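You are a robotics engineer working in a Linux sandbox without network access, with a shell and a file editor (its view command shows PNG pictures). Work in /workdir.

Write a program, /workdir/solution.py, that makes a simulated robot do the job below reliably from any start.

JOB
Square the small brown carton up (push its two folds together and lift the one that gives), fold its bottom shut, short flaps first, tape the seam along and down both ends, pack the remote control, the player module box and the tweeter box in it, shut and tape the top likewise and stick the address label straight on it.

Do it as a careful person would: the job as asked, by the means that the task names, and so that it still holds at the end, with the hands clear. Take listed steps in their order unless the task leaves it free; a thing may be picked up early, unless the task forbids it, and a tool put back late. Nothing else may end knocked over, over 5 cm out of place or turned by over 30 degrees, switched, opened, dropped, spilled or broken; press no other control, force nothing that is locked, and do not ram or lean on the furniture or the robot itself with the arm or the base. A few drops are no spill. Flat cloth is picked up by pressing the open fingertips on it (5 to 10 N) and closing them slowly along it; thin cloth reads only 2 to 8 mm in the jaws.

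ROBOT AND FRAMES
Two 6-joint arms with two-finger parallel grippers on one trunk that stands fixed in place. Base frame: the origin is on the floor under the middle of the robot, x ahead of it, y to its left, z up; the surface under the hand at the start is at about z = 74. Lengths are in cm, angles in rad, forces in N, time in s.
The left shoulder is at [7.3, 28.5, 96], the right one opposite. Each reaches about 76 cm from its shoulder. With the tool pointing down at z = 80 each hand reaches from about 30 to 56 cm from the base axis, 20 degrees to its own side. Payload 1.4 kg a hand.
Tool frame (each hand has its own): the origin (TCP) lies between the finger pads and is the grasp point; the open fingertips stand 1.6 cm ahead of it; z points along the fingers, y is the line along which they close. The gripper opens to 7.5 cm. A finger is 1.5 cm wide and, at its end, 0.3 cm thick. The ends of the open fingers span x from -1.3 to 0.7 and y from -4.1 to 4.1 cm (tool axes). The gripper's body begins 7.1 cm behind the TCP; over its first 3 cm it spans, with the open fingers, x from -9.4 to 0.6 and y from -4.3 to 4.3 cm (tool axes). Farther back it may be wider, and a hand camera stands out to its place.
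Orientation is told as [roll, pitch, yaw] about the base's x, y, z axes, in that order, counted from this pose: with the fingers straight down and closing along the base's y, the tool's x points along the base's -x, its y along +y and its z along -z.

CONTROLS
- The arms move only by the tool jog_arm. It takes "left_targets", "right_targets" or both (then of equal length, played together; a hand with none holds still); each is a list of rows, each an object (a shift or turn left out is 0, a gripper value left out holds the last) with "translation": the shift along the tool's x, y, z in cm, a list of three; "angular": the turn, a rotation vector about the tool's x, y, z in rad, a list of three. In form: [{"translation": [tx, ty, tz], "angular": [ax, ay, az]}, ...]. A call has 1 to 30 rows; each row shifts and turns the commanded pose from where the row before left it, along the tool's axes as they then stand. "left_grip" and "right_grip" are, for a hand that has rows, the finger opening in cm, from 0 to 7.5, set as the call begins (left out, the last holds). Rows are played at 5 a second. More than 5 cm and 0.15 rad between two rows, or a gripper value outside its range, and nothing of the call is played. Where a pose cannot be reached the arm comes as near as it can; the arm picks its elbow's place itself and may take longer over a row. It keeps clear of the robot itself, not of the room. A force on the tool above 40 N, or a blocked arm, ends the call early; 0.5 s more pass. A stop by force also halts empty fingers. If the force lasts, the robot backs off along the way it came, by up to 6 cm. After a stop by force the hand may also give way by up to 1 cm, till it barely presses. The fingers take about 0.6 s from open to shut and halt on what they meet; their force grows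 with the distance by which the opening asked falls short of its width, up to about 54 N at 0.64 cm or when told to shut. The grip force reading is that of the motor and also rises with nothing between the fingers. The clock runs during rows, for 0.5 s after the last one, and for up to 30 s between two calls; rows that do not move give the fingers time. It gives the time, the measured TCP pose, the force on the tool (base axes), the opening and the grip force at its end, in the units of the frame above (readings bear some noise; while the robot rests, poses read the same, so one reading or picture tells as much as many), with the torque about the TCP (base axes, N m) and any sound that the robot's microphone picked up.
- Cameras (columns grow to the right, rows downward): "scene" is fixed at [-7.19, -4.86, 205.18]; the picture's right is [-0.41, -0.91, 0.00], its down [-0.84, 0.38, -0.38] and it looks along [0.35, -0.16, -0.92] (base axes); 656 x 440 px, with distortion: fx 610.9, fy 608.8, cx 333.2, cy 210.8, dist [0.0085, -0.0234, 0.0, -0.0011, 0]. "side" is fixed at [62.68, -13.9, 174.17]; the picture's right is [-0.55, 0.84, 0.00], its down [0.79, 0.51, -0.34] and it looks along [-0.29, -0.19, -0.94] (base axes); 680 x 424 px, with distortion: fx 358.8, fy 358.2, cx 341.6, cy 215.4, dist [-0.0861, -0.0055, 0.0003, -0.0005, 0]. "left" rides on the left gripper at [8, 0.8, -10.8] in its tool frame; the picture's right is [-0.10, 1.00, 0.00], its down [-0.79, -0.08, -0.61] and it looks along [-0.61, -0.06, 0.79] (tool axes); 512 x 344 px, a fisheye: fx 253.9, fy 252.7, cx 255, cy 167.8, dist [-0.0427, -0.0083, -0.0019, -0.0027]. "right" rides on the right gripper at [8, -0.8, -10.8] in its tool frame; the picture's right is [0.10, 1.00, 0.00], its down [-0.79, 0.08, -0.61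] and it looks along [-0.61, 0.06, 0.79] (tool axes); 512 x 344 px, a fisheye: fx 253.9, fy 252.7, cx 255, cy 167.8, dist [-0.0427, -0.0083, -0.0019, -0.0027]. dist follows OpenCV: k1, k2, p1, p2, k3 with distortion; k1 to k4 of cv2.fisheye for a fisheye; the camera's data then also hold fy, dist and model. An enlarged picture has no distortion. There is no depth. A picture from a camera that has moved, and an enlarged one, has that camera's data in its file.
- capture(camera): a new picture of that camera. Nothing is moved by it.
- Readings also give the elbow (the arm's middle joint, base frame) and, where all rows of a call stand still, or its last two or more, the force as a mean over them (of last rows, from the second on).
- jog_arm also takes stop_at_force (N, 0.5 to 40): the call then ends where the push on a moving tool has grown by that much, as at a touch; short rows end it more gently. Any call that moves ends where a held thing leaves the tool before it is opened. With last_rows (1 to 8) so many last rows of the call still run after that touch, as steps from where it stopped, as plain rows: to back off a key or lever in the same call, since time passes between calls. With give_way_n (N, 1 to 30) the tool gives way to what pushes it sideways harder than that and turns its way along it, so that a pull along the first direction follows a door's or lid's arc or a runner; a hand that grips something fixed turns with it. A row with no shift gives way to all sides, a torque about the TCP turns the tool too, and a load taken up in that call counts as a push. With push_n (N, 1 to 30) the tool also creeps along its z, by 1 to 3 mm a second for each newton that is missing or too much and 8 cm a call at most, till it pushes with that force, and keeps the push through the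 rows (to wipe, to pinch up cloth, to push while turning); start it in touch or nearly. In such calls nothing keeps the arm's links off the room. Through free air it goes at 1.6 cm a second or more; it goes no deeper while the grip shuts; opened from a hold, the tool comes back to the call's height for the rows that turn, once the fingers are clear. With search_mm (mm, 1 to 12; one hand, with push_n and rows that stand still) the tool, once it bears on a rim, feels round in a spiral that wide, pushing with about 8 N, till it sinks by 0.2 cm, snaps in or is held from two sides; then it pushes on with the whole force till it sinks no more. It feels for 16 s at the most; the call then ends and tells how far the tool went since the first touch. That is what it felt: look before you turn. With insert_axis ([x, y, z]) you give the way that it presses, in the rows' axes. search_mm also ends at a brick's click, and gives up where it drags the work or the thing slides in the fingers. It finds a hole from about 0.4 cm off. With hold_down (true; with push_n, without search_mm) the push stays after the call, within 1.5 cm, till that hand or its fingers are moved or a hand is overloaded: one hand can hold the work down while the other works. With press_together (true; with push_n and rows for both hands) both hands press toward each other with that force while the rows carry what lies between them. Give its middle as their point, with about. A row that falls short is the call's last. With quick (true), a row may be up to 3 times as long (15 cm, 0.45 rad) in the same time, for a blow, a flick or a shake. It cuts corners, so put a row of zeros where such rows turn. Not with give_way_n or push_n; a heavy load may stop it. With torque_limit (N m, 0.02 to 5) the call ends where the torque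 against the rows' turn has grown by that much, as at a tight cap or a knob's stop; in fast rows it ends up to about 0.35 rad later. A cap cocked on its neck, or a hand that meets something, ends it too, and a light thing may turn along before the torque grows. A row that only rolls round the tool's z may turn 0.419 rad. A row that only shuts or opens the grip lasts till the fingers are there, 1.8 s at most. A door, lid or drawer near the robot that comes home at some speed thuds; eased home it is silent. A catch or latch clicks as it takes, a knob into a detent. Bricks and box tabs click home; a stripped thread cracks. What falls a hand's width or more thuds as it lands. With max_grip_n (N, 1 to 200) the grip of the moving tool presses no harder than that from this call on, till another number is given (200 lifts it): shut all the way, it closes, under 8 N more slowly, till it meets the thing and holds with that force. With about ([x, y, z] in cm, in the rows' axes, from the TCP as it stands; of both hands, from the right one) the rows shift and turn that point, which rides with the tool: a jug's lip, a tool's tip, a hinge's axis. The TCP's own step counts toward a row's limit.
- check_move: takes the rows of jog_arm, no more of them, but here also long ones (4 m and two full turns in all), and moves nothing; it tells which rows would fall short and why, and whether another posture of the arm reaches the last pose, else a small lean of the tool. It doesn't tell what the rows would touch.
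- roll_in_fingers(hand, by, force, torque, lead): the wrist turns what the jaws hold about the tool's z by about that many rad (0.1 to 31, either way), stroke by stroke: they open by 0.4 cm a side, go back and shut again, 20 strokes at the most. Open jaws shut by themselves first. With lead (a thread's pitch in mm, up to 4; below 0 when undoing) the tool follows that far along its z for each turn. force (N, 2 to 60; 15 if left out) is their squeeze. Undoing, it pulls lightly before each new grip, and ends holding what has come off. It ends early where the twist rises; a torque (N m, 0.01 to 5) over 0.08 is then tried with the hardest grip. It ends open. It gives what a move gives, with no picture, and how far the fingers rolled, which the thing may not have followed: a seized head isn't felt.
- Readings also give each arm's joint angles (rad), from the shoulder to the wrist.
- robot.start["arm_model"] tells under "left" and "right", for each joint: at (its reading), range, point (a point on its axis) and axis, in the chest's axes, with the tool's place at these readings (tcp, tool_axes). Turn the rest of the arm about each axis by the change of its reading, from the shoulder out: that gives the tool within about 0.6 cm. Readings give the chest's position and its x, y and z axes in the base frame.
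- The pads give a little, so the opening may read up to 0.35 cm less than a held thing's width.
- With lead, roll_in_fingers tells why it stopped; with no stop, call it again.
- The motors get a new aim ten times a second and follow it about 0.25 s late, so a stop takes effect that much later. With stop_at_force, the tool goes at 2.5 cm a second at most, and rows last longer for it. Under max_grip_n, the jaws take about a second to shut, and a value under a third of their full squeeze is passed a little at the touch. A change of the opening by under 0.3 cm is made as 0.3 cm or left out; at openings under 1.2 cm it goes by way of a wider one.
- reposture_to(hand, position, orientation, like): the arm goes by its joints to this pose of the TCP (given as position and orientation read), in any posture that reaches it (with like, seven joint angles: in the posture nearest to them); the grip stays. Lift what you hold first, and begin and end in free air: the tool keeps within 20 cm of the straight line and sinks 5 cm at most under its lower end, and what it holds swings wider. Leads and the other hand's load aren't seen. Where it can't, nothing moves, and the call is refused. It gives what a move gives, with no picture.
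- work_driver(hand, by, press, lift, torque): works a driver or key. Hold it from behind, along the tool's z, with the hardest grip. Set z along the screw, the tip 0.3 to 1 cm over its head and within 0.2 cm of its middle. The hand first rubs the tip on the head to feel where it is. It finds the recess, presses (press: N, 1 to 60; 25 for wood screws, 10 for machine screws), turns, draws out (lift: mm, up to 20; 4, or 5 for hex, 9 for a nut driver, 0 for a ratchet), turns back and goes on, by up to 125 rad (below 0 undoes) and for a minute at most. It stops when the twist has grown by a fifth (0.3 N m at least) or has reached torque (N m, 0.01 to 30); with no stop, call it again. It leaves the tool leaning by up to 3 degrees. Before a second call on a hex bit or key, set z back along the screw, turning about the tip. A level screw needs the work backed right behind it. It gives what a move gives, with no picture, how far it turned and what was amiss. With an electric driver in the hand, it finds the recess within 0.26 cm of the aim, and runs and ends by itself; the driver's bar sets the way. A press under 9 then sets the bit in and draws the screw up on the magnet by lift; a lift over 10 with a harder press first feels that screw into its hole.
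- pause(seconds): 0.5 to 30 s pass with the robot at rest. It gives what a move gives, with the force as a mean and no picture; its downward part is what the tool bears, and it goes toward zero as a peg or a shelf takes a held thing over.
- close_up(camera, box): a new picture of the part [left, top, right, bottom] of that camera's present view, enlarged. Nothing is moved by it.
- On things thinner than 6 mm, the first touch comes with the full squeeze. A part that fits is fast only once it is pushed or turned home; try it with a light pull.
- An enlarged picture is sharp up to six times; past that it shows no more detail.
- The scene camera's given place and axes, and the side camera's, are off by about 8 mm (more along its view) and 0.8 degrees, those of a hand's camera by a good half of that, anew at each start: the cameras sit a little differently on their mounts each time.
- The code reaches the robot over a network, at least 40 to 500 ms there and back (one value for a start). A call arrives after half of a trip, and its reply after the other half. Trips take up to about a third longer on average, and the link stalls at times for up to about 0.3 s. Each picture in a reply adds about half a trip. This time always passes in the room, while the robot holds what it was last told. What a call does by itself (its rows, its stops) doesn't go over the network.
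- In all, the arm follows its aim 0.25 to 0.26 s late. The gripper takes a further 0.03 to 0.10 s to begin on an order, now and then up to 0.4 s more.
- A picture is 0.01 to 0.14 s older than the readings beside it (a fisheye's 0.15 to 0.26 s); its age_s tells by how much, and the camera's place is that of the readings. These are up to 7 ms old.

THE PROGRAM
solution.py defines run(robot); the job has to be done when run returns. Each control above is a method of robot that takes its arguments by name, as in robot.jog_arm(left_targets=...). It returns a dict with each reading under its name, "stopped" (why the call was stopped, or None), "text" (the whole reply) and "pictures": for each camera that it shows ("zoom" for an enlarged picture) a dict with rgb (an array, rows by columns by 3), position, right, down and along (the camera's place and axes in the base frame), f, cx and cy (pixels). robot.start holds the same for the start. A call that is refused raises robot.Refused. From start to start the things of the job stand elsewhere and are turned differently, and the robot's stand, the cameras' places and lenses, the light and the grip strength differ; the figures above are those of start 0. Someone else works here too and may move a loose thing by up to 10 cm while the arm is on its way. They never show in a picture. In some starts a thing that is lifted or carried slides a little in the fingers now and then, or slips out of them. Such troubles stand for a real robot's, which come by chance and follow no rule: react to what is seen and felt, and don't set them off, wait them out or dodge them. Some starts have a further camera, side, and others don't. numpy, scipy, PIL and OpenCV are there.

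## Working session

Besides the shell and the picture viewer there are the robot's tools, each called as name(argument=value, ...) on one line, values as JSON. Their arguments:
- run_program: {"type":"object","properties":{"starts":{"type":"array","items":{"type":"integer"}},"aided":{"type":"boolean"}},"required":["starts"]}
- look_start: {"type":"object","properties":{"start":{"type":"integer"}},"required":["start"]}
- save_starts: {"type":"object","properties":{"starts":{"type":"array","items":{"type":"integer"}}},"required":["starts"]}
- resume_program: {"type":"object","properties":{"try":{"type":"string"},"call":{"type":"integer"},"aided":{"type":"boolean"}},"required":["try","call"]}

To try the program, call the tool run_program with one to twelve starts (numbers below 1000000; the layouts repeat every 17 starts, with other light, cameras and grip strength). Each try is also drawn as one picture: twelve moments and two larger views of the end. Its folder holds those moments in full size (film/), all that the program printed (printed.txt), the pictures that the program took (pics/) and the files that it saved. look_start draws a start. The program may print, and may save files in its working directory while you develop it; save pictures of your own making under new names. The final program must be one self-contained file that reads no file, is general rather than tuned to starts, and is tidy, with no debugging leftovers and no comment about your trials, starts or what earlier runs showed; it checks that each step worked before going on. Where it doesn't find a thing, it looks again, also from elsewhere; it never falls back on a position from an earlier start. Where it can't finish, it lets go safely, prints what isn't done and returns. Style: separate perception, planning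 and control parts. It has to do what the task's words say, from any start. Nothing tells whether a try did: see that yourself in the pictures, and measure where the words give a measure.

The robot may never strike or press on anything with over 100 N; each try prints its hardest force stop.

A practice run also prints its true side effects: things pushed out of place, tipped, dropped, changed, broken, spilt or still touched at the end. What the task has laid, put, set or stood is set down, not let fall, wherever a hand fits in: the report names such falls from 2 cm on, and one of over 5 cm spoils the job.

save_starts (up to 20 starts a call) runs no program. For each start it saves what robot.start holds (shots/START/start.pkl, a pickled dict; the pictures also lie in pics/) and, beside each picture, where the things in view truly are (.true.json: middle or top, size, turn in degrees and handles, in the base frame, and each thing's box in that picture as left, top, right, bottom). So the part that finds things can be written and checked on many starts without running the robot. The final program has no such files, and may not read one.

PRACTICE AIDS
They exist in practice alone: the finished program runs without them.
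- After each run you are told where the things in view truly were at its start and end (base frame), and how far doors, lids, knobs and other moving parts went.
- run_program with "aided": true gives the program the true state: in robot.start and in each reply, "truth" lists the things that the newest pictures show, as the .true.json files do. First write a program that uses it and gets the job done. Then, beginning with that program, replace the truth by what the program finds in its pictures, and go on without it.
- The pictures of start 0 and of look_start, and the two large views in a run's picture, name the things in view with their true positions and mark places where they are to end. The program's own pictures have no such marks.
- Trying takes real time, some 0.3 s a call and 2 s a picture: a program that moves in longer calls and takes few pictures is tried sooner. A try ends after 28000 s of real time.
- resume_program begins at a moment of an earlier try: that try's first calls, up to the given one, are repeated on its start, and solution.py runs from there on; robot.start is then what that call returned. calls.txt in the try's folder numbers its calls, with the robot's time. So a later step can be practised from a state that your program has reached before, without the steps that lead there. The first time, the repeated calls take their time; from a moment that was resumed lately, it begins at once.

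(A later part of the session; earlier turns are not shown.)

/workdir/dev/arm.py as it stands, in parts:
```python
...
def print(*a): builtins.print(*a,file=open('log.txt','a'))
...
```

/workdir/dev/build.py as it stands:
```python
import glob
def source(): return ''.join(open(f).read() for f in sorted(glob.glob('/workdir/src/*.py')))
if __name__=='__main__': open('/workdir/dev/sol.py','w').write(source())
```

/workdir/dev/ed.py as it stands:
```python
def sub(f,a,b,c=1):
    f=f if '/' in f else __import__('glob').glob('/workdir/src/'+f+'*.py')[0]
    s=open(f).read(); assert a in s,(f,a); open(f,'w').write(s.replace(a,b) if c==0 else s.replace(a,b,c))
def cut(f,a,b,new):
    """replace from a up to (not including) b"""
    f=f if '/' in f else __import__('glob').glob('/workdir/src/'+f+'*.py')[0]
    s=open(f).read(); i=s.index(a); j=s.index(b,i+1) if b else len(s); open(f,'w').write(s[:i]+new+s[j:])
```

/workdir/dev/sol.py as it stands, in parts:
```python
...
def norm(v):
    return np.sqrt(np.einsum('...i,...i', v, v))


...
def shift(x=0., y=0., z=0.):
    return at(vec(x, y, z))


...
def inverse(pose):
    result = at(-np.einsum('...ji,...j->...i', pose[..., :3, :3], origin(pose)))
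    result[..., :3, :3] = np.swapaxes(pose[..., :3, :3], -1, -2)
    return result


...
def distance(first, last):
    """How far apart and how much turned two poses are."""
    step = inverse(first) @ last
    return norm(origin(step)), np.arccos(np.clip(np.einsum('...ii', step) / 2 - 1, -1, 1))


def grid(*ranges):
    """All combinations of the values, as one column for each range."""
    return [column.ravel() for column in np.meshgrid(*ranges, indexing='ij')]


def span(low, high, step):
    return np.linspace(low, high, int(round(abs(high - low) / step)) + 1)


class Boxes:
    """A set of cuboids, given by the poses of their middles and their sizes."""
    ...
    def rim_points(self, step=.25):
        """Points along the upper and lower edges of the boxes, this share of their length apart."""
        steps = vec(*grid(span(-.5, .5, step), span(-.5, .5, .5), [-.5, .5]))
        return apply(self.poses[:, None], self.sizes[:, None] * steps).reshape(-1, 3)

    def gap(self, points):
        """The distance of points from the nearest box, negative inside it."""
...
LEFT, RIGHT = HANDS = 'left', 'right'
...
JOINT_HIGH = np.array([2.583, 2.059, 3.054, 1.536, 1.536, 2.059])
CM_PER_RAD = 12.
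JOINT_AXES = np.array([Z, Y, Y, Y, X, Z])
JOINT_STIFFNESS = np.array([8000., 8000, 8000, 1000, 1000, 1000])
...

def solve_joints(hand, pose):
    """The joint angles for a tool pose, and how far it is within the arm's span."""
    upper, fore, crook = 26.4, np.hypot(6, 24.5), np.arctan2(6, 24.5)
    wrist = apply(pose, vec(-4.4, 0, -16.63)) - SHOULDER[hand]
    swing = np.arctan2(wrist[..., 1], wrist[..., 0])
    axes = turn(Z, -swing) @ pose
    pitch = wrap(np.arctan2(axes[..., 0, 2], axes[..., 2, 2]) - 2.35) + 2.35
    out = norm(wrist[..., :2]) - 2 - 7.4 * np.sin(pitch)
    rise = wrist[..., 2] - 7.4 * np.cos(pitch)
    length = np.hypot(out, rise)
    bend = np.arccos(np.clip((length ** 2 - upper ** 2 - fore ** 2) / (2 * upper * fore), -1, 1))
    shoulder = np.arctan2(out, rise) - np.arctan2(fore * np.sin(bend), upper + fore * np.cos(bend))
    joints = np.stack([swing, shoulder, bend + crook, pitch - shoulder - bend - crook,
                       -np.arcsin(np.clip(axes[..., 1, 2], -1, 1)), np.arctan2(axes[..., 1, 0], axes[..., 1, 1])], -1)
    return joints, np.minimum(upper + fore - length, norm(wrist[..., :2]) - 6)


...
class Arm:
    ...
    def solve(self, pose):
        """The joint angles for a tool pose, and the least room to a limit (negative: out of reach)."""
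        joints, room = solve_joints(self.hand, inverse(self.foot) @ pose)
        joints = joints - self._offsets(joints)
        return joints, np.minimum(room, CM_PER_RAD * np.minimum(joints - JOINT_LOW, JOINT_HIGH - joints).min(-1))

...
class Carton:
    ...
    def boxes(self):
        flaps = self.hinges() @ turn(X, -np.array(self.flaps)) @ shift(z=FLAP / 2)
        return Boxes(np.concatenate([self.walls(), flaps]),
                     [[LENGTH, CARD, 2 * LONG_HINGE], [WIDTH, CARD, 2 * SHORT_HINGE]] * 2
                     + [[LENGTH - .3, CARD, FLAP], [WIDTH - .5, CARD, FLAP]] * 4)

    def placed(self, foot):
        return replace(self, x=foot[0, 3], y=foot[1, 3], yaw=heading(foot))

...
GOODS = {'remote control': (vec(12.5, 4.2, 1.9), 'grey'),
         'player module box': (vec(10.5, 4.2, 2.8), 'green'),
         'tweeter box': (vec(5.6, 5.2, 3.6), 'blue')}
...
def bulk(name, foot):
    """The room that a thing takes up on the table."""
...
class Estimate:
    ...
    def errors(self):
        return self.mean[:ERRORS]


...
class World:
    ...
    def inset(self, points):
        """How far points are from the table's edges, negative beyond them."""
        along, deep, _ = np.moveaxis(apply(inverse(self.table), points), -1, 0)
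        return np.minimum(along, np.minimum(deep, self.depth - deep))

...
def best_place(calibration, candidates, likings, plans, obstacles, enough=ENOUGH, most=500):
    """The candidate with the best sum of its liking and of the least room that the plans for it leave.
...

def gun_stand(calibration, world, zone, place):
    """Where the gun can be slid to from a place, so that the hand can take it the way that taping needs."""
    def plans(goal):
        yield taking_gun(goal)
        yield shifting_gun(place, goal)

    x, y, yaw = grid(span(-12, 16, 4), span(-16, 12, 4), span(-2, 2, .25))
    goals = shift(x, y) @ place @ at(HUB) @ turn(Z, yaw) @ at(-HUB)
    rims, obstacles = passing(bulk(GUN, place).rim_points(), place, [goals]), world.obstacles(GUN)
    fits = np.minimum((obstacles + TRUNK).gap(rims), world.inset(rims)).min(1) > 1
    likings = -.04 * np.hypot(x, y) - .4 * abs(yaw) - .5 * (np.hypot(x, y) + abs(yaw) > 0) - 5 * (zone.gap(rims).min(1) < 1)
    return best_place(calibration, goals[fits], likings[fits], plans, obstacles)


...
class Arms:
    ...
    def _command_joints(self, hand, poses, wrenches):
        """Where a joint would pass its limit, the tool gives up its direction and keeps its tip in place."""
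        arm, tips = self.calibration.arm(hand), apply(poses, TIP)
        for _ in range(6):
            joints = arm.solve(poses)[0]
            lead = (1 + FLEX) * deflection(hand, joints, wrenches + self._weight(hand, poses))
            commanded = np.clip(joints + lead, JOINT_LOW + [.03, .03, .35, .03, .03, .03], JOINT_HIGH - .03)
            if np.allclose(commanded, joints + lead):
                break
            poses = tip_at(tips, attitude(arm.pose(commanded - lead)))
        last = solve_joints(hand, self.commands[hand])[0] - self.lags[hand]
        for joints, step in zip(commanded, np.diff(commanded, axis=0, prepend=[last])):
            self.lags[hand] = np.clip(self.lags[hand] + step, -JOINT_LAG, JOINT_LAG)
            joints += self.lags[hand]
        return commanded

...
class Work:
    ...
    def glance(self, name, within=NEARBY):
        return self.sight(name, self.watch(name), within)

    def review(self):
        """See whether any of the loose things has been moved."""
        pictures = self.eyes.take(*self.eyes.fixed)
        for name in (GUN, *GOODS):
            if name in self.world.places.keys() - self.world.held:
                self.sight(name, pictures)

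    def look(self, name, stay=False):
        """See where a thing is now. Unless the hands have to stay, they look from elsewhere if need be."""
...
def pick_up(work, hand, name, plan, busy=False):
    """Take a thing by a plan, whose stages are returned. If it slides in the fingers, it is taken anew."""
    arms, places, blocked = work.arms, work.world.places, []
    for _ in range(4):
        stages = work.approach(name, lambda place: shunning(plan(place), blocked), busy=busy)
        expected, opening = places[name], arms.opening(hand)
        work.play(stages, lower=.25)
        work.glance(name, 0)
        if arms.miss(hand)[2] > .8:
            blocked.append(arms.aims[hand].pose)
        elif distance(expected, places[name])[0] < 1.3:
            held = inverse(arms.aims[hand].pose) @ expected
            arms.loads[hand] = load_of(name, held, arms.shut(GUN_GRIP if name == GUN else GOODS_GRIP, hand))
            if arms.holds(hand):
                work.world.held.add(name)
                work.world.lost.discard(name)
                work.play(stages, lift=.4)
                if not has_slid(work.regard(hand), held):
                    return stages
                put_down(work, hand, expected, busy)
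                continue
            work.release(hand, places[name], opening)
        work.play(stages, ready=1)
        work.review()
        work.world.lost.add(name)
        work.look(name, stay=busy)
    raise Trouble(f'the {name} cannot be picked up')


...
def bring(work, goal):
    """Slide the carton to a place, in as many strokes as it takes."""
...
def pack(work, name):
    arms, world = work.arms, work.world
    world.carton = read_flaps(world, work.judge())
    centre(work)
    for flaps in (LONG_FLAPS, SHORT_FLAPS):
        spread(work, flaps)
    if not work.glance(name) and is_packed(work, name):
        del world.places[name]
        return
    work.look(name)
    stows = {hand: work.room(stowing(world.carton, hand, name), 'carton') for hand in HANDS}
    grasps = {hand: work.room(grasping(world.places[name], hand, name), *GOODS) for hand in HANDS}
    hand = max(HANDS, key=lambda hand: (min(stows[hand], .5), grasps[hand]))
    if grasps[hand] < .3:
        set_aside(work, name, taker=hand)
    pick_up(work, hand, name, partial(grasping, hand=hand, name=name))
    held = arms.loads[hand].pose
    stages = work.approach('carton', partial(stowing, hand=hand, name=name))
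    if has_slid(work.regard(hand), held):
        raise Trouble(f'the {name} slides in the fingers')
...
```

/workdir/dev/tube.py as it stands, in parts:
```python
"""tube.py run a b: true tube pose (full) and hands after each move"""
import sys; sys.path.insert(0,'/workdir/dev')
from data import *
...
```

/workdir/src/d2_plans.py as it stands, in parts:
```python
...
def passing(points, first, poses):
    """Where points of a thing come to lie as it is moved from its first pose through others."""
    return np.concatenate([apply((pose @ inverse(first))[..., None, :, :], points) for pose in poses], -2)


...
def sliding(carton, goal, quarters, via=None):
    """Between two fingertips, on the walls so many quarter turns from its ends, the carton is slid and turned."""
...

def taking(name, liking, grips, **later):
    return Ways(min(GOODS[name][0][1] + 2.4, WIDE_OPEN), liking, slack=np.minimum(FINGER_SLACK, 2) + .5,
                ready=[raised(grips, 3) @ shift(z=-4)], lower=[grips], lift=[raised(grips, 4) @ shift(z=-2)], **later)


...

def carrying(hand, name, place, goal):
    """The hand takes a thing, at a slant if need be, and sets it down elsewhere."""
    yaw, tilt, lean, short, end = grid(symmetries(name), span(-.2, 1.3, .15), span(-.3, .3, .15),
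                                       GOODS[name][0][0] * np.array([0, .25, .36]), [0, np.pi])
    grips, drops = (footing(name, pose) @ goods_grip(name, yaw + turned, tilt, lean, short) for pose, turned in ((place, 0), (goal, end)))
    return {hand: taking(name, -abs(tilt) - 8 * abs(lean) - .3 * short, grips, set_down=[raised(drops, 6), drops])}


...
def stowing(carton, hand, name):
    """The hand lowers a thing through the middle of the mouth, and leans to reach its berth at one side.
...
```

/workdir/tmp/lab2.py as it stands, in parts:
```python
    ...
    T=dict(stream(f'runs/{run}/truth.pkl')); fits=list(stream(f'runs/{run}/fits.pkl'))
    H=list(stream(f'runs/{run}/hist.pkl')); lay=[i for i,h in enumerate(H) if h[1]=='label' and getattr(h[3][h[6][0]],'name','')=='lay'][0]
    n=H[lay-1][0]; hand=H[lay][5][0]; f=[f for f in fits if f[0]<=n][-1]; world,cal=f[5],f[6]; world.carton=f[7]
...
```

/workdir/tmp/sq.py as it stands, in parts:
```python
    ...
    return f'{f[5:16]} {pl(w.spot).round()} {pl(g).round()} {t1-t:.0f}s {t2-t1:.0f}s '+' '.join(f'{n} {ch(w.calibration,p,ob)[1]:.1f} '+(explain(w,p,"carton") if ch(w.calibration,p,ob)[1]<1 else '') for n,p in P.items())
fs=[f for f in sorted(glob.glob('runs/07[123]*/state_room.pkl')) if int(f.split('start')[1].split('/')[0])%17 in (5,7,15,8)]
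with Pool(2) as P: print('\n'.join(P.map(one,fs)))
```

```bash
cd /workdir && cat > tmp/e.py <<'E'
import sys; sys.path.insert(0,'/workdir/dev')
from ed import *
sub('b_','''def solve_joints(hand, pose):
    """The joint angles for a tool pose, and how far it is within the arm's span."""
    upper, fore, crook = 26.4, np.hypot(6, 24.5), np.arctan2(6, 24.5)
''','''def solve_joints(hand, pose, least_elbow=0.):
    """The joint angles for a tool pose, and how far it is within the arm's span."""
    upper, fore, crook = 26.4, np.hypot(6, 24.5), np.arctan2(6, 24.5)
    straightest = np.cos(max(least_elbow - crook, 0))
''')
sub('b_',"/ (2 * upper * fore), -1, 1))","/ (2 * upper * fore), -1, straightest))")
sub('b_',"    return joints, np.minimum(upper + fore - length, norm(wrist[..., :2]) - 6)","    return joints, np.minimum(np.sqrt(upper ** 2 + fore ** 2 + 2 * upper * fore * straightest) - length, norm(wrist[..., :2]) - 6)")
sub('b_',"solve_joints(self.hand, inverse(self.foot) @ pose)","solve_joints(self.hand, inverse(self.foot) @ pose, LEAST_ELBOW + self.errors[2])")
sub('b_',"CM_PER_RAD = 12.\n","# The elbow is kept from stretching fully.\nLEAST_ELBOW = .44\nCM_PER_RAD = 12.\n")
sub('e_',"[.03, .03, .35, .03, .03, .03]","[.03, .03, .27, .03, .03, .03]")
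E
python3 tmp/e.py; python3 dev/build.py; python3 dev/tube.py 073_start51 609 700 | cut -c1-100 | egrep -v "^6[0-9]+  \? l"; grep -n "stop" runs/073_start51/calls.txt | head -3; python3 dev/tube.py 073_start51 398 404 | cut -c1-100;  awk '$1>=400 && $1<=425' runs/073_start51/log.txt | cut -c1-100
```

```text
609  [42.4 -16.0 5.0] y84 r-90 p0 s88  l[43.0 4.8 24.5]w0.0 r[61.5 -22.6 19.8]w6.6
615 lower ? r[57.6 -4.4 2.7]w6.6
620 ready ? r[55.3 -5.9 7.7]w6.6
627  [41.9 -18.9 5.0] y100 r-90 p0 s88  r[53.4 -6.0 7.2]w6.6
632 lower [42.2 -18.9 5.3] y100 r-93 p-0 s88  r[55.2 -5.7 4.5]w6.6
637 ready ? r[53.3 -6.5 7.6]w6.6
644  ? r[54.0 -7.8 8.1]w6.6
649 lower [42.0 -19.1 5.0] y100 r-90 p0 s88  r[54.1 -7.3 5.1]w6.6
654 ready ? r[53.5 -7.8 6.8]w6.6
661  ? r[55.9 -4.2 9.0]w6.6
666 lower [41.8 -18.2 5.2] y98 r-92 p0 s88 rit-7 r[56.9 -4.5 1.6]w6.6
671 lower [41.4 -17.9 5.2] y96 r-92 p0 s88 rit-6 r[57.0 -4.5 1.2]w4.2
672 lift [41.2 -16.8 6.9] y98 r-90 p12 s88 rit-6 r[55.8 -4.7 5.2]w4.2
675  [44.1 -36.8 13.4] y155 r-26 p54 s88 bat-4 rit-4 r[55.4 -35.4 19.4]w4.2
676  [27.2 -41.6 11.7] y-73 r98 p80 s88 bat-5 let5 rit-4 r[41.9 -43.1 8.7]w4.2
678 set_d [27.8 -43.1 12.6] y-58 r107 p75 s88 let4 rit-4 r[44.5 -45.9 7.7]w4.2
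679  [27.8 -43.1 12.6] y-59 r106 p75 s88 let4 rit-4 r[44.6 -45.9 7.7]w6.6
680 leave [25.2 -43.4 11.2] y-58 r102 p82 s88 bat-6 let5 rit-4 r[40.3 -43.2 8.0]w6.6
681  [25.8 -43.9 12.3] y48 r-174 p65 s88 rit-9 r[35.1 -41.4 5.1]w6.6
686  [28.6 -45.5 20.0] y69 r-154 p70 s88 rit-8 l[21.6 -21.4 20.0]w0.0 r[38.6 -42.8 14.3]w6.6
691  [14.9 -48.8 21.2] y33 r-157 p62 s88 rit-8 l[54.7 0.5 15.6]w0.0 r[24.1 -52.6 14.5]w6.6
696  ? r[45.5 -45.0 7.4]w6.6
402 lower [42.3 -16.2 11.9] y88 r90 p-0 s88  r[10.1 -53.0 0.8]w2.2
403 lift [42.3 -16.2 11.9] y88 r90 p-0 s88  r[10.9 -53.8 9.7]w0.0
404  [42.3 -16.2 11.9] y88 r90 p-0 s88  l[42.7 -12.9 17.4]w4.0
403 TEXT stop 7 (right hand): the held thing left the tool
403 TROUBLE a move was stopped play:2478 move:2253 _move:2330 _play:2371 _jog:2385 _give_up:2401
410 see tape rL rest0 [-0.1 -0 0.8]
```

```bash
cd /workdir && cat > tmp/e.py <<'E'
import sys; sys.path.insert(0,'/workdir/dev')
from ed import *
sub('d2',"def carrying(hand, name, place, goal):","def carrying(hand, name, place, goal, avoid=Boxes()):")
sub('d2',"- .3 * short, grips, set_down=","- .3 * short, grips, avoid=avoid, set_down=")
sub('d2',"def taking(name, liking, grips, **later):","def taking(name, liking, grips, **more):")
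sub('d2',"shift(z=-2)], **later)","shift(z=-2)], **more)")
sub('d3',"def gun_stand(",'''def packing_spot(calibration, world, name):
    """Where the carton lets a hand get at one of the goods, and can take it; if possible, where it is."""
    carton, place, obstacles = world.carton, world.places[name], world.obstacles('carton', *GOODS)

    def plans(goal):
        yield [carrying(hand, name, place, place, carton.placed(goal).boxes()) for hand in HANDS]
        yield [stowing(carton.placed(goal), hand, name) for hand in HANDS]
        if goal is not goals[0]:
            yield sliding(carton, goal, 0)

    others = carton.foot @ shift(*grid(span(-12, 12, 3), span(-12, 9, 3)))
    rims = passing(carton.boxes().rim_points(), carton.foot, [others])
    others = others[(world.inset(rims).min(1) > 0) & (bulk(name, place).gap(rims).min(1) > 2)]
    goals = [carton.foot, *others]
    return best_place(calibration, goals, np.r_[0, -.8 - .04 * distance(carton.foot, others)[0]], plans, obstacles, 1.6)


def gun_stand(''')
sub('g5',"    work.look(name)\n    stows","    work.look(name)\n    bring(work, packing_spot(work.calibration, world, name))\n    stows")
sub('g2',"        work.review()\n        work.world.lost.add(name)","        work.review()\n        work.glance('carton')\n        work.world.lost.add(name)")
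E
python3 tmp/e.py; python3 dev/build.py; python3 dev/tube.py 073_start65 718 812 | cut -c1-150 | sed -E 's/ r-90 p-?0//; s/w[0-9.]+//g'; sed -n 242,296p src/d2_plans.py
```

```text
718 ease [39.4 -18.1 5.0] y93 s88 let106 rit104 l[37.9 -12.2 8.7] r[38.7 -24.0 8.8]
719 leave [39.4 -18.1 5.0] y93 s88 let62 rit104 r[39.1 -26.1 14.6]
724 ready [39.4 -18.1 5.0] y93 s88 let62 rit104 r[39.5 -19.9 14.7]
725 fold [39.4 -18.1 5.0] y93 s88 bat-7 let83 rit104 r[40.5 -17.8 10.4]
730 leave [39.4 -18.1 5.0] y93 s88 bat-7 let83 rit83 l[38.0 -9.5 14.0]
731  [39.4 -18.1 5.0] y93 s88 bat-7 let84 rit83 l[31.6 -7.0 16.8]
736 reach [39.4 -18.1 5.0] y93 s88 bat-7 let84 rit83 l[32.0 -11.8 14.6]
737 reach [39.4 -18.1 5.0] y93 s88 bat-7 let84 rit83 l[32.1 -12.0 14.7]
738 start [39.5 -17.9 5.0] y93 r-91 p0 s89 bat-7 frt41 let87 rit85 l[35.6 -11.5 13.4]
739 leave [39.5 -17.9 5.0] y93 s89 frt42 let87 rit85 r[39.4 -17.9 18.6]
740 finis [39.5 -17.8 5.0] y93 s89 frt59 rit87 l[36.5 -11.4 12.1]
741  ? r[49.6 -9.4 15.1]
746 touch ? r[47.4 -9.6 14.7]
747  ? l[36.9 -11.3 12.0] r[45.6 -9.7 14.5]
748  ? l[36.8 -11.3 11.9] r[45.4 -9.8 14.5]
749  ? l[36.9 -11.3 11.8] r[45.1 -9.8 14.4]
750  ? l[36.9 -11.3 11.9] r[44.7 -9.8 14.3]
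751  ? l[36.8 -11.4 11.8] r[44.1 -9.9 14.0]
752  ? l[36.9 -11.3 11.7] r[44.0 -9.9 13.9]
753  ? l[36.9 -11.3 11.7] r[44.0 -10.0 13.9]
754  ? l[36.9 -11.3 11.7] r[44.0 -10.0 13.9]
755  ? l[36.9 -11.3 11.6] r[43.9 -10.0 13.6]
756  ? l[36.9 -11.3 11.5] r[43.8 -10.1 13.5]
757  ? l[36.9 -11.3 11.5] r[43.8 -10.1 13.4]
758  ? l[36.9 -11.3 11.5] r[43.8 -10.1 13.4]
759 leave ? l[34.4 -11.6 13.8] r[45.1 -9.9 15.7]
760 back ? l[34.6 -11.6 13.7]
761 leave [38.8 -17.9 5.0] y92 s89 bat16 frt33 let86 rit83 l[35.7 -6.8 15.2]
766  [38.8 -17.9 5.0] y92 s89 bat16 frt33 let86 rit83 l[35.8 -6.7 15.1]
767  [38.8 -17.9 5.0] y92 s89 bat16 frt33 let86 rit83 r[45.2 -9.8 16.0]
768 leave [38.8 -17.9 5.0] y92 s89 bat16 frt33 let86 rit83 l[36.5 -1.8 21.5]
769 leave [38.8 -17.9 5.0] y92 s89 bat16 frt33 let86 rit83 r[45.2 -12.1 22.3]
779  [38.8 -17.9 5.0] y92 s89 bat16 frt33 let86 rit83 l[34.9 -6.2 15.5] r[25.4 -10.5 32.1]
784 reach [38.8 -17.9 5.0] y92 s89 bat16 frt33 let86 rit83 l[33.9 -11.6 13.8]
785 reach [38.7 -17.9 5.0] y92 s89 bat16 frt33 let86 rit83 l[34.0 -11.7 13.7]
786 start [38.7 -17.9 5.0] y92 s89 bat16 frt43 let87 rit85 l[34.8 -11.5 13.0]
787 finis [38.8 -17.8 5.0] y92 s89 bat16 frt60 rit87 l[35.7 -11.5 11.9]
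788  [38.8 -17.8 5.0] y92 s89 bat16 frt60 rit87 r[47.1 -9.9 15.7]
793 touch [38.8 -17.8 5.0] y92 s89 bat16 frt60 rit87 r[45.0 -9.9 14.6]
794  [38.8 -17.8 5.0] y93 s89 bat22 frt60 rit87 l[36.1 -11.4 11.9] r[44.2 -10.0 14.5]
795  [38.8 -17.8 5.0] y93 s89 bat25 frt60 rit87 l[36.0 -11.4 11.8] r[43.9 -10.0 14.4]
796  [38.8 -17.8 5.0] y93 s89 bat29 frt60 rit87 l[36.0 -11.4 11.8] r[43.6 -10.0 14.2]
797  [38.8 -17.8 5.0] y93 s89 bat29 frt60 rit87 l[36.0 -11.4 11.8] r[43.5 -10.1 14.2]
798  [38.8 -17.8 5.0] y93 s89 bat29 frt60 rit87 l[36.1 -11.4 11.7] r[43.5 -10.1 14.1]
799  [38.8 -17.8 5.0] y93 s89 bat29 frt60 rit87 l[36.1 -11.3 11.7] r[43.5 -10.1 14.1]
800  [38.8 -17.8 5.0] y93 s89 bat30 frt61 rit87 l[36.0 -11.4 11.6] r[43.7 -10.1 13.6]
801  [38.8 -17.8 5.0] y93 s89 bat30 frt61 rit87 l[36.1 -11.3 11.6] r[43.5 -10.1 13.5]
802  [38.8 -17.8 5.0] y93 s89 bat30 frt61 rit87 l[36.1 -11.3 11.5] r[43.4 -10.2 13.3]
803  [38.8 -17.8 5.0] y93 s89 bat30 frt61 rit87 l[36.1 -11.3 11.5] r[43.4 -10.1 13.3]
804 leave ? l[33.4 -11.4 13.6] r[44.4 -10.0 15.7]
805 back ? l[33.5 -11.4 13.5]
806 leave [37.6 -17.7 5.0] y91 s89 bat16 frt33 let86 rit83 l[35.0 -6.7 15.3]
811  [37.6 -17.7 5.0] y91 s89 bat16 frt33 let86 rit83 l[35.0 -6.6 15.1]
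812  [37.6 -17.7 5.0] y91 s89 bat16 frt33 let86 rit83 r[44.7 -10.0 15.8]
def holding(carton):
    """The right hand pushes its short flap flat again with one finger, and so gets the other one onto the left flap."""
    tilt = span(0, .3, .06)
    finger = TIP - (WIDE_OPEN / 2 + .15) * Y

    def aim(angle, force=0., off=0.):
        return on_flap(carton, RIGHT_END, angle, posture(QUARTER, tilt), vec(.3, off, 6.25), force, finger)

    held = pushing(aim(QUARTER).pose, -6 * Z)
    return {RIGHT: Ways(WIDE_OPEN, -6 * abs(tilt - .18), carton.boxes().without(4 + LEFT_END, 4 + RIGHT_END), slack=CLOSE_SLACK,
                        ready=[aim(1.05, off=2)], fold=[aim(1.1), aim(1.3, 2), aim(1.5, 3), held],
                        leave=[held.pose, held.pose @ shift(z=-9)])}


CREASED, CREASING_PLACE, CREASING_ANGLES = 1.05, vec(7.5, 0, 5.2), span(.2, 1.45, .25)


def creasing(carton):
    """The left hand pinches the near flap's corner from the side and turns the flap in over the short ones.

    It bears down as if on the carton's middle, which keeps that from tipping. Then it mirrors the push on the far flap.
    """
    lean, flip = grid(span(1.2, 1.6, .1), [0, np.pi])

    def corner(angle, force=vec(), point=-6 * X, back=0.):
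        flap = carton.hinges()[NEAR] @ turn(X, -max(angle, carton.flaps[NEAR]))
        pose = flap @ shift(-8.6, 0, 5.2) @ posture(0, lean) @ turn(Z, flip) @ shift(z=-back)
        return pushing(pose, rotate(carton.foot, force), apply(inverse(pose) @ carton.top, point))

    mirrored = shift(y=-WIDTH / 2) @ turn(X, -CREASING_ANGLES) @ at(CREASING_PLACE * [-1, 1, 1])
    return {LEFT: Ways(4.5, -lean, ready=[corner(-1, back=5.5)], reach=[corner(-1)],
                       start=[corner(.26, -2 * Z), corner(.52, -3 * Z), corner(.75, -4 * Z)], finish=[corner(CREASED, -4 * Z)],
                       brace=[corner(CREASED, rotate(push, Y), origin(push)) for push in mirrored],
                       back=[corner(.8), corner(.58)], leave=[corner(.58, back=5)])}


def far_postures(carton, place):
    """Postures in which the right fingertips can push on this place of the far flap, as their angles, and the liking for them."""
    yaw, tilt, lean = grid(span(.7, 2.3, .4), span(-.5, .5, .2), span(.3, .9, .2))
    fingers = place_balls(on_flap(carton, FAR, .3, posture(yaw, tilt, lean), place).pose, np.vstack([FINGER_BALLS[3:], GRIPPER_BALLS]))
    crowded = np.maximum(fingers[..., 3] - carton.folded({FAR: .3}).boxes().gap(fingers[..., :3]), 0).max(1)
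    return yaw, tilt, lean, -abs(lean - .6) - 2 * tilt - 2 * crowded


def creasing_far(carton):
    """The right fingertips fold the far flap in, straight across from where the left hand holds the near one."""
    *angles, liking = far_postures(carton, CREASING_PLACE)

    def far(angle, force=0., off=0.):
        return on_flap(carton, FAR, max(angle, carton.flaps[FAR]), posture(*angles), CREASING_PLACE + off * Y, force)

    return {RIGHT: Ways(0, liking, carton.boxes().without(4 + FAR, 4 + LEFT_END, 4 + RIGHT_END), ready=[far(-1, off=2.5)], touch=[far(-1)],
                        fold=[far(angle, 1) for angle in CREASING_ANGLES], leave=[far(1), far(.75, off=2.5)])}
```

```bash
cd /workdir && sed -n 197,204p src/d2_plans.py; sed -n 297,337p src/d2_plans.py; python3 dev/tube.py 073_start65 250 300 | cut -c1-150 | sed -E 's/ r-?90 p-?0//; s/w[0-9.]+//g' | head -40; for r in runs/07[23]*; do python3 - $r <<'E'
import sys; sys.path.insert(0,'/workdir/dev')
import pickle
def stream(f):
    with open(f,'rb') as g:
        while True:
            try: yield pickle.load(g)
            except EOFError: return
r=sys.argv[1]; out=[]; prev={}
for n,T in stream(r+'/truth.pkl'):
    for e in ('top','bottom'):
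        a=[T.get(f'C {w} {e}',{}).get('now') for w in ('front','back')]
        if None not in a and 28<max(a)<50 and min(a)>8 and prev.get(e)==[round(x) for x in a] and e not in [o[0] for o in out]: out.append((e,*prev[e]))
        if None not in a: prev[e]=[round(x) for x in a]
print(r[5:],[o[1:] for o in out],end='; ')
E
done
```

```text
def on_flap(carton, flap, angle, postures, place, force=0., point=TIP):
    """A fingertip on a flap at this angle. Its place is along the hinge, off the flap's face, and up the flap."""
    face = carton.hinges()[flap] @ turn(X, -angle)
    normal = rotate(face, -Y)
    pose = touch(apply(face, place * [1, -1, 1]) + CARD / 2 * normal, normal, attitude(carton.foot) @ postures, point)
    return pushing(pose, -force * normal, point)


def closing_far(carton):
    """The right fingertips push the far flap flat, while the left ones push back low on the near flap."""
    start, resting = carton.flaps[FAR], carton.flaps[NEAR]
    backed = max(resting + .25, .8)
    steep = 6.5 * vec(0, np.cos(backed + .22), -np.sin(backed + .22))
    angles = np.linspace(min(start + .2, 1.3), QUARTER + .06, 6)
    place = vec(-.5, 0, 4.8)
    yaw, tilt, lean, liking = far_postures(carton, place)

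    def far(angle, force=0., off=0.):
        return on_flap(carton, FAR, angle, posture(yaw, tilt, lean), place + off * Y, force)

    def near(angle, force=0., off=0.):
        return on_flap(carton, NEAR, angle, posture(yaw - .7, tilt + .5, .3 - lean), vec(0, off, 3.7 if backed < 1 else 2.5), force)

    return {LEFT: Ways(0, -abs(lean - .7) - abs(tilt), carton.folded({NEAR: backed}).boxes(), slack=CLOSE_SLACK,
                       ready=[near(resting, off=3)], touch=[near(resting), pushing(near(backed).pose, rotate(carton.foot, steep))],
                       fold=[near(backed, np.cos(angle) / np.cos(min(backed, .9))) for angle in angles],
                       leave=[near(resting, off=3)] * 2),
            RIGHT: Ways(0, liking, carton.boxes().without(4 + FAR, 4 + LEFT_END, 4 + RIGHT_END),
                        ready=[far(start, off=2.5)], touch=[far(start), far(start, .75 * steep[1])],
                        fold=[far(angle, 1) for angle in angles],
                        leave=[far(QUARTER), raised(far(QUARTER).pose, 3) @ shift(z=-5)])}


def pressing(carton):
    """The left hand pushes the near flap flat with one finger, and holds the lid shut with one on either flap."""
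    tilt, yaw = grid(span(.5, .9, .1), [-.2, 0, .2])
    opening, postures = 4., posture(yaw, tilt)
    finger, start = TIP - (opening / 2 + .15) * Y, min(carton.flaps[NEAR], QUARTER)
    shut = carton.top @ touch(vec(-3.6, 0, 0), Z, postures)

    def near(share, force=0., off=0.):
        return on_flap(carton, NEAR, start + share * (QUARTER - start), postures, vec(-3.6, off, 5.3), force, finger)

    return {LEFT: Ways(opening, -3 * abs(tilt - .8) - 3 * abs(yaw), ready=[raised(near(0, off=1.5).pose, 3)],
                       lower=[near(0, off=1.2), near(0)], fold=[near(share, 1) for share in (.35, .7, 1)],
                       press=[pushing(shut, -17 * Z)], brace=[pushing(shut, rotate(carton.foot, vec(3, 0, -17)))],
                       leave=[shut, raised(shut, 3) @ shift(z=-3), at(rotate(carton.foot, vec(-13, 0, 7))) @ shut])}


250  [39.8 -17.6 11.9] y-90 s88 bab49 frb62 frt4 l[37.5 -10.5 18.5] r[43.8 -10.6 19.6]
251  [39.8 -17.6 11.9] y-90 s88 bab50 frb63 frt4 l[37.5 -10.4 18.4] r[43.7 -10.7 19.4]
252  [39.8 -17.6 11.9] y-90 s88 bab50 frb63 frt4 l[37.5 -10.4 18.3] r[43.6 -10.6 19.4]
253 leave [39.7 -17.6 11.9] y-90 s88 bab27 frb34 leb88 rib88 l[35.5 -10.6 20.8] r[46.2 -10.7 22.6]
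254 back [39.7 -17.6 11.9] y-90 s88 bab27 frb34 leb88 rib88 l[35.5 -10.6 20.8]
255 leave [39.7 -17.6 11.9] y-90 s88 bab27 frb34 leb88 rib88 l[36.8 -5.8 22.3]
260  [39.7 -17.6 11.9] y-90 s88 bab27 frb34 leb88 rib88 l[31.8 -17.3 21.7] r[47.9 -18.5 22.5]
265 touch [39.4 -17.6 11.9] y-90 s88 bab31 frb52 rib88 l[35.2 -16.8 18.9] r[45.2 -18.1 20.9]
266  [39.3 -17.6 11.9] y-90 s88 bab41 frb52 l[35.2 -16.9 19.0] r[44.6 -18.2 20.6]
267  [39.3 -17.6 11.9] y-90 s88 bab46 frb51 l[35.0 -16.9 19.1] r[44.2 -18.2 20.3]
268  [39.2 -17.6 11.9] y-90 s88 bab53 frb50 l[34.9 -16.9 19.2] r[43.7 -18.2 19.8]
269  [39.2 -17.6 11.9] y-90 s88 bab56 frb50 l[35.0 -16.9 19.1] r[43.6 -18.2 19.6]
270  [39.2 -17.6 11.9] y-90 s88 bab72 frb49 l[34.9 -16.9 19.2] r[43.1 -18.4 18.5]
271  [39.2 -17.6 11.9] y-90 s88 bab85 frb44 l[34.6 -17.1 19.5] r[42.9 -18.4 17.5]
272  [39.2 -17.6 11.9] y-90 s88 frb39 l[34.2 -17.5 19.8] r[43.0 -18.5 17.1]
273 leave [39.2 -17.6 11.9] y-90 s88 frb35 l[31.2 -17.2 21.5]
274  [39.2 -17.6 11.9] y-90 s88 frb35 l[35.6 -13.6 25.4]
279 lower [39.2 -17.6 11.9] y-90 s88 frb35 l[36.8 -13.6 21.6]
280  [39.5 -17.6 11.9] y-90 s88 frb56 l[38.6 -13.3 19.9]
281  [39.5 -17.6 11.9] y-90 s88 frb69 l[39.0 -13.4 18.9]
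282  [39.5 -17.6 11.9] y-90 s88 frb73 l[39.0 -13.3 18.5]
283  [39.5 -17.6 11.9] y-90 s88  l[39.0 -13.6 17.3]
284  [39.5 -17.6 11.9] y-90 s88  l[39.4 -13.5 17.2]
285  [39.5 -17.6 11.9] y-90 s88  l[39.5 -13.4 17.2]
286  [39.5 -17.6 11.9] y-90 s88  l[39.5 -13.4 17.2]
287 press [39.4 -17.6 11.9] y-90 s88  l[38.6 -13.4 16.5]
288 leave [39.2 -17.6 11.9] y-90 s88  r[41.5 -21.6 23.7]
293  [39.2 -17.6 11.9] y-90 s88  r[2.7 -57.0 7.8]
298 lower [39.2 -17.6 11.9] y-90 s88  r[2.5 -57.4 1.1]
072_start15 []; 072_start16 []; 072_start19 []; 072_start20 []; 072_start22 []; 072_start24 []; 072_start26 []; 072_start30 []; 072_start34 []; 072_start48 []; 072_start6 []; 072_start8 []; 073_start15 []; 073_start20 []; 073_start22 []; 073_start24 []; 073_start30 []; 073_start51 []; 073_start53 []; 073_start58 []; 073_start60 []; 073_start61 []; 073_start65 []; 073_start66 []; 
```

```bash
cd /workdir && cat > tmp/t.py <<'E'
import sys; sys.path.insert(0,'/workdir/dev')
from data import *
from multiprocessing import Pool
def one(r):
    T=dict(stream(r+'/truth.pkl')); A={}; out=[]; wait=None
    for n,step,cmd,aims,rd,loads,hs in stream(r+'/hist.pkl'):
        A.update(T[n])
        if getattr(aims[LEFT],'name','')=='back': wait=n+6
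        if n==wait:
            e='bottom' if step in('seal1','seal2') else 'top'; g=lambda w:[v['now'] for k,v in A.items() if f'{w} {e}' in k][0]
            out.append(f"{e[0]}{min(g('front'),g('back')):.0f}/{max(g('front'),g('back')):.0f} {g('left'):.0f},{g('right'):.0f} s{A['C left wall']['now']:.1f}")
    return r[5:].replace('start','')+' '+' | '.join(out[:4])
with Pool(2) as P: print('\n'.join(P.map(one,sorted(glob.glob('runs/07[123]*')))))
E
python3 tmp/t.py
```

```text
multiprocessing.pool.RemoteTraceback: 
"""
Traceback (most recent call last):
  File "/workdir/tmp/t.py", line 11, in one
    out.append(f"{e[0]}{min(g('front'),g('back')):.0f}/{max(g('front'),g('back')):.0f} {g('left'):.0f},{g('right'):.0f} s{A['C left wall']['now']:.1f}")
                                                                                                        ~^^^^^^^^^
  File "/workdir/tmp/t.py", line 10, in <lambda>
    e='bottom' if step in('seal1','seal2') else 'top'; g=lambda w:[v['now'] for k,v in A.items() if f'{w} {e}' in k][0]
                                                                  ~~~~~~~~~~~~~~~~~~~~~~~~~~~~~~~~~~~~~~~~~~~~~~~~~~^^^
IndexError: list index out of range
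"""

The above exception was the direct cause of the following exception:

Traceback (most recent call last):
  File "/workdir/tmp/t.py", line 13, in <module>
    with Pool(2) as P: print('\n'.join(P.map(one,sorted(glob.glob('runs/07[123]*')))))
                                       ~~~~~^^^^^^^^^^^^^^^^^^^^^^^^^^^^^^^^^^^^^^^^
IndexError: list index out of range
```

```bash
cd /workdir && sed -i "s/if f'{w} {e}' in k\]\[0\]/if f'{w} {e[:3]}' in k][0]/" tmp/t.py && python3 tmp/t.py 2>&1 | tail -37
```

```text
multiprocessing.pool.RemoteTraceback: 
"""
Traceback (most recent call last):
  File "/workdir/tmp/t.py", line 11, in one
    out.append(f"{e[0]}{min(g('front'),g('back')):.0f}/{max(g('front'),g('back')):.0f} {g('left'):.0f},{g('right'):.0f} s{A['C left wall']['now']:.1f}")
                                                                                                        ~^^^^^^^^^
  File "/workdir/tmp/t.py", line 10, in <lambda>
    e='bottom' if step in('seal1','seal2') else 'top'; g=lambda w:[v['now'] for k,v in A.items() if f'{w} {e[:3]}' in k][0]
                                                                  ~~~~~~~~~~~~~~~~~~~~~~~~~~~~~~~~~~~~~~~~~~~~~~~~~~~~~~^^^
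IndexError: list index out of range
"""

The above exception was the direct cause of the following exception:

Traceback (most recent call last):
  File "/workdir/tmp/t.py", line 13, in <module>
    with Pool(2) as P: print('\n'.join(P.map(one,sorted(glob.glob('runs/07[123]*')))))
                                       ~~~~~^^^^^^^^^^^^^^^^^^^^^^^^^^^^^^^^^^^^^^^^
IndexError: list index out of range
```

```bash
cd /workdir && sed -i "s/g=lambda w:\[v\['now'\] for k,v in A.items() if f'{w} {e\[:3\]}' in k\]\[0\]/g=lambda w:([v['now'] for k,v in A.items() if f'{w} {e[:3]}' in k]+[-99])[0]/" tmp/t.py && python3 tmp/t.py 2>&1 | tail -37; cp tmp/t.py tmp/crease.py
```

```text
071_1 b33/40 86,86 s89.3 | t33/39 85,86 s89.9
071_10 b24/33 85,84 s89.4 | t26/33 85,84 s89.5
071_11 b32/33 86,86 s89.0 | t30/34 85,85 s89.5
071_12 b25/34 86,84 s89.4 | t23/34 86,84 s89.2 | t33/33 86,86 s89.2
071_15 
071_16 
071_17 b33/45 86,87 s89.2 | t33/34 85,85 s89.8
071_31 b33/34 87,87 s88.3 | t24/34 86,85 s89.0
071_4 b28/34 88,88 s87.4 | t23/35 88,87 s87.8
071_5 b32/40 86,86 s89.9 | t22/33 84,85 s90.0
071_6 b26/33 85,84 s89.5 | t19/32 98,84 s89.3 | t19/33 102,84 s89.4 | t19/33 101,84 s89.5
071_8 
072_15 
072_16 b24/34 86,84 s89.4 | t27/33 85,84 s89.8
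072_19 b33/42 86,87 s89.0 | t27/32 84,85 s90.0
072_20 b32/34 88,87 s88.0
072_22 b20/36 88,88 s87.6
072_24 
072_26 b30/34 85,84 s89.7 | t18/33 85,84 s89.5
072_30 b32/34 85,85 s89.5 | t27/33 85,84 s89.6
072_34 b33/34 85,85 s89.9 | t30/33 85,84 s89.8
072_48 b26/33 86,85 s89.0 | t18/32 85,84 s89.6
072_6 b33/41 86,86 s89.6 | t28/33 85,84 s89.9
072_8 b28/33 85,84 s89.6 | t30/32 85,84 s89.9
073_15 b23/33 86,84 s89.3
073_20 b29/33 85,85 s89.5 | t24/33 85,84 s89.4
073_22 b23/34 86,84 s89.3 | t16/32 86,83 s88.9 | t24/34 86,85 s88.9
073_24 b34/38 86,87 s88.7 | t30/34 86,85 s89.4
073_30 b34/35 86,86 s89.3 | t18/33 85,84 s89.9
073_51 b33/44 88,88 s87.8
073_53 b33/34 87,87 s88.6 | t26/32 85,84 s89.7
073_58 b0/0 0,-99 s2.0
073_60 b29/33 86,85 s89.1 | t17/32 85,84 s89.6 | t25/33 85,84 s89.7
073_61 b25/33 86,84 s89.2 | t22/33 86,84 s89.3
073_65 b27/34 88,88 s87.7 | t16/33 86,83 s88.9 | t16/33 86,83 s89.0 | t16/33 86,83 s89.0
073_66 
```

```bash
cd /workdir && grep -h "== seal3\|TROUBLE" runs/073_start{30,22,60,53,20}/log.txt | cut -c1-120; n=$(grep "== seal3" runs/073_start30/log.txt | cut -d' ' -f1); python3 dev/tube.py 073_start30 $((n+42)) $((n+105)) | cut -c1-150 | sed -E 's/ r-?90 p-?0//; s/w[0-9.]+//g' | head -42
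```

```text
664 == seal3 t=903 cpu=102
562 TROUBLE there is no clear way for the hands pack:3151 pick_up:2686 approach:2450 go_to:2474 travel:2529
596 TROUBLE a move was stopped go_to:2474 travel:2531 follow:2293 _play:2371 _jog:2385 _give_up:2401
747 == seal3 t=1048 cpu=160
814 TROUBLE a flap does not fold seal:3119 crease:2996 check_flaps:2627
644 == seal3 t=844 cpu=109
712 TROUBLE a flap does not fold seal:3119 crease:2996 check_flaps:2627
716 == seal3 t=907 cpu=116
832 TROUBLE a move was stopped go_to:2474 travel:2531 follow:2293 _play:2371 _jog:2385 _give_up:2401
1051 TROUBLE a move was stopped play:2478 move:2253 _move:2330 _play:2371 _jog:2385 _give_up:2401
1095 TROUBLE a move was stopped play:2478 move:2253 _move:2330 _play:2371 _jog:2385 _give_up:2401
1141 TROUBLE a move was stopped go_to:2474 travel:2531 follow:2293 _play:2371 _jog:2385 _give_up:2401
1189 TROUBLE a move was stopped go_to:2474 travel:2531 follow:2293 _play:2371 _jog:2385 _give_up:2401
710 == seal3 t=1119 cpu=129
706 start [40.0 -18.4 5.0] y92 r-91 p0 s90 bat-6 frt41 let86 rit86 l[35.9 -11.7 13.2]
707 leave [39.9 -18.3 5.0] y92 s90 frt42 let86 rit86 r[39.9 -18.2 18.6]
708 finis [40.0 -18.2 5.0] y92 s90 bat-4 frt59 let88 rit87 l[36.8 -11.6 12.0]
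709  ? r[50.1 -10.4 14.9]
714 touch ? r[48.8 -10.4 14.7]
715  ? l[37.3 -11.5 12.1] r[46.5 -10.6 14.6]
716  ? l[37.3 -11.5 12.0] r[46.4 -10.6 14.5]
717  ? l[37.3 -11.5 11.9] r[46.2 -10.7 14.5]
718  ? l[37.3 -11.4 11.9] r[45.8 -10.7 14.4]
719  ? l[37.3 -11.5 11.8] r[44.9 -10.8 13.9]
720  ? l[37.3 -11.5 11.8] r[44.8 -10.7 13.8]
721  ? l[37.4 -11.4 11.7] r[44.8 -10.7 13.8]
722  ? l[37.3 -11.4 11.7] r[44.8 -10.8 13.8]
723  ? l[37.3 -11.5 11.7] r[44.8 -10.8 13.7]
724  ? l[37.3 -11.4 11.6] r[44.7 -10.9 13.6]
725  ? l[37.3 -11.4 11.5] r[44.5 -10.9 13.4]
726  ? l[37.3 -11.4 11.5] r[44.5 -10.9 13.4]
727 leave ? l[34.8 -11.5 13.7] r[45.8 -10.7 16.0]
728 back ? l[34.9 -11.5 13.7]
729 leave [39.3 -18.1 5.0] y91 s90 bat18 frt33 let85 rit84 l[36.1 -6.8 15.2]
734  [39.3 -18.1 5.0] y91 s90 bat18 frt33 let85 rit84 l[31.1 -18.0 14.5] r[48.4 -18.5 15.8]
739 touch [39.3 -18.1 5.0] y91 s90 bat23 frt52 let87 rit87 l[34.8 -17.6 11.8] r[45.6 -18.5 14.5]
740  [39.3 -18.1 5.0] y91 s90 bat32 frt51 let87 rit87 l[34.8 -17.5 12.1] r[44.9 -18.5 14.3]
741  [39.3 -18.1 5.0] y91 s90 bat35 frt50 let87 rit87 l[34.8 -17.6 12.1] r[44.6 -18.6 14.2]
742  [39.3 -18.1 5.0] y91 s90 bat36 frt51 let87 rit87 l[34.8 -17.6 12.1] r[44.5 -18.5 14.1]
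743  [39.3 -18.1 5.0] y91 s90 bat39 frt51 let87 rit87 l[34.8 -17.5 12.0] r[44.3 -18.6 13.9]
744  [39.3 -18.1 5.0] y91 s90 bat51 frt51 let87 rit87 l[34.8 -17.6 12.1] r[43.6 -18.6 13.2]
745  [39.3 -18.1 5.0] y91 s90 bat66 frt51 l[34.8 -17.7 12.2] r[43.0 -18.7 12.1]
746  [39.3 -18.1 5.0] y91 s90 bat82 frt50 l[34.7 -17.7 12.3] r[42.7 -18.7 10.9]
747  [39.3 -18.1 5.0] y91 s90 frt42 l[34.2 -18.2 12.7] r[42.7 -18.8 10.1]
748 leave [39.3 -18.1 5.0] y91 s90 frt34 l[31.1 -18.3 14.6]
749  [39.3 -18.1 5.0] y91 s90 frt34 l[35.5 -14.7 18.7]
754 lower [39.3 -18.1 5.0] y91 s90 frt34 l[36.8 -14.4 14.5]
755  [39.3 -18.1 5.0] y91 s90 frt56 l[38.3 -14.2 13.1]
756  [39.3 -18.1 5.0] y91 s90 frt72 l[38.8 -14.2 11.8]
757  [39.3 -18.1 5.0] y91 s90 frt76 l[38.9 -14.2 11.5]
758  [39.3 -18.1 5.0] y91 s90  l[38.9 -14.2 10.3]
759  [39.3 -18.1 5.0] y91 s90  l[38.8 -14.2 10.3]
760  [39.3 -18.1 5.0] y91 s90  l[38.9 -14.2 10.3]
761  [39.3 -18.1 5.0] y91 s90  l[38.8 -14.2 10.3]
762 press [39.3 -18.1 5.0] y91 s90  l[38.3 -13.9 9.5]
763 leave [39.3 -18.1 5.0] y91 s90  r[41.1 -21.0 17.6]
```

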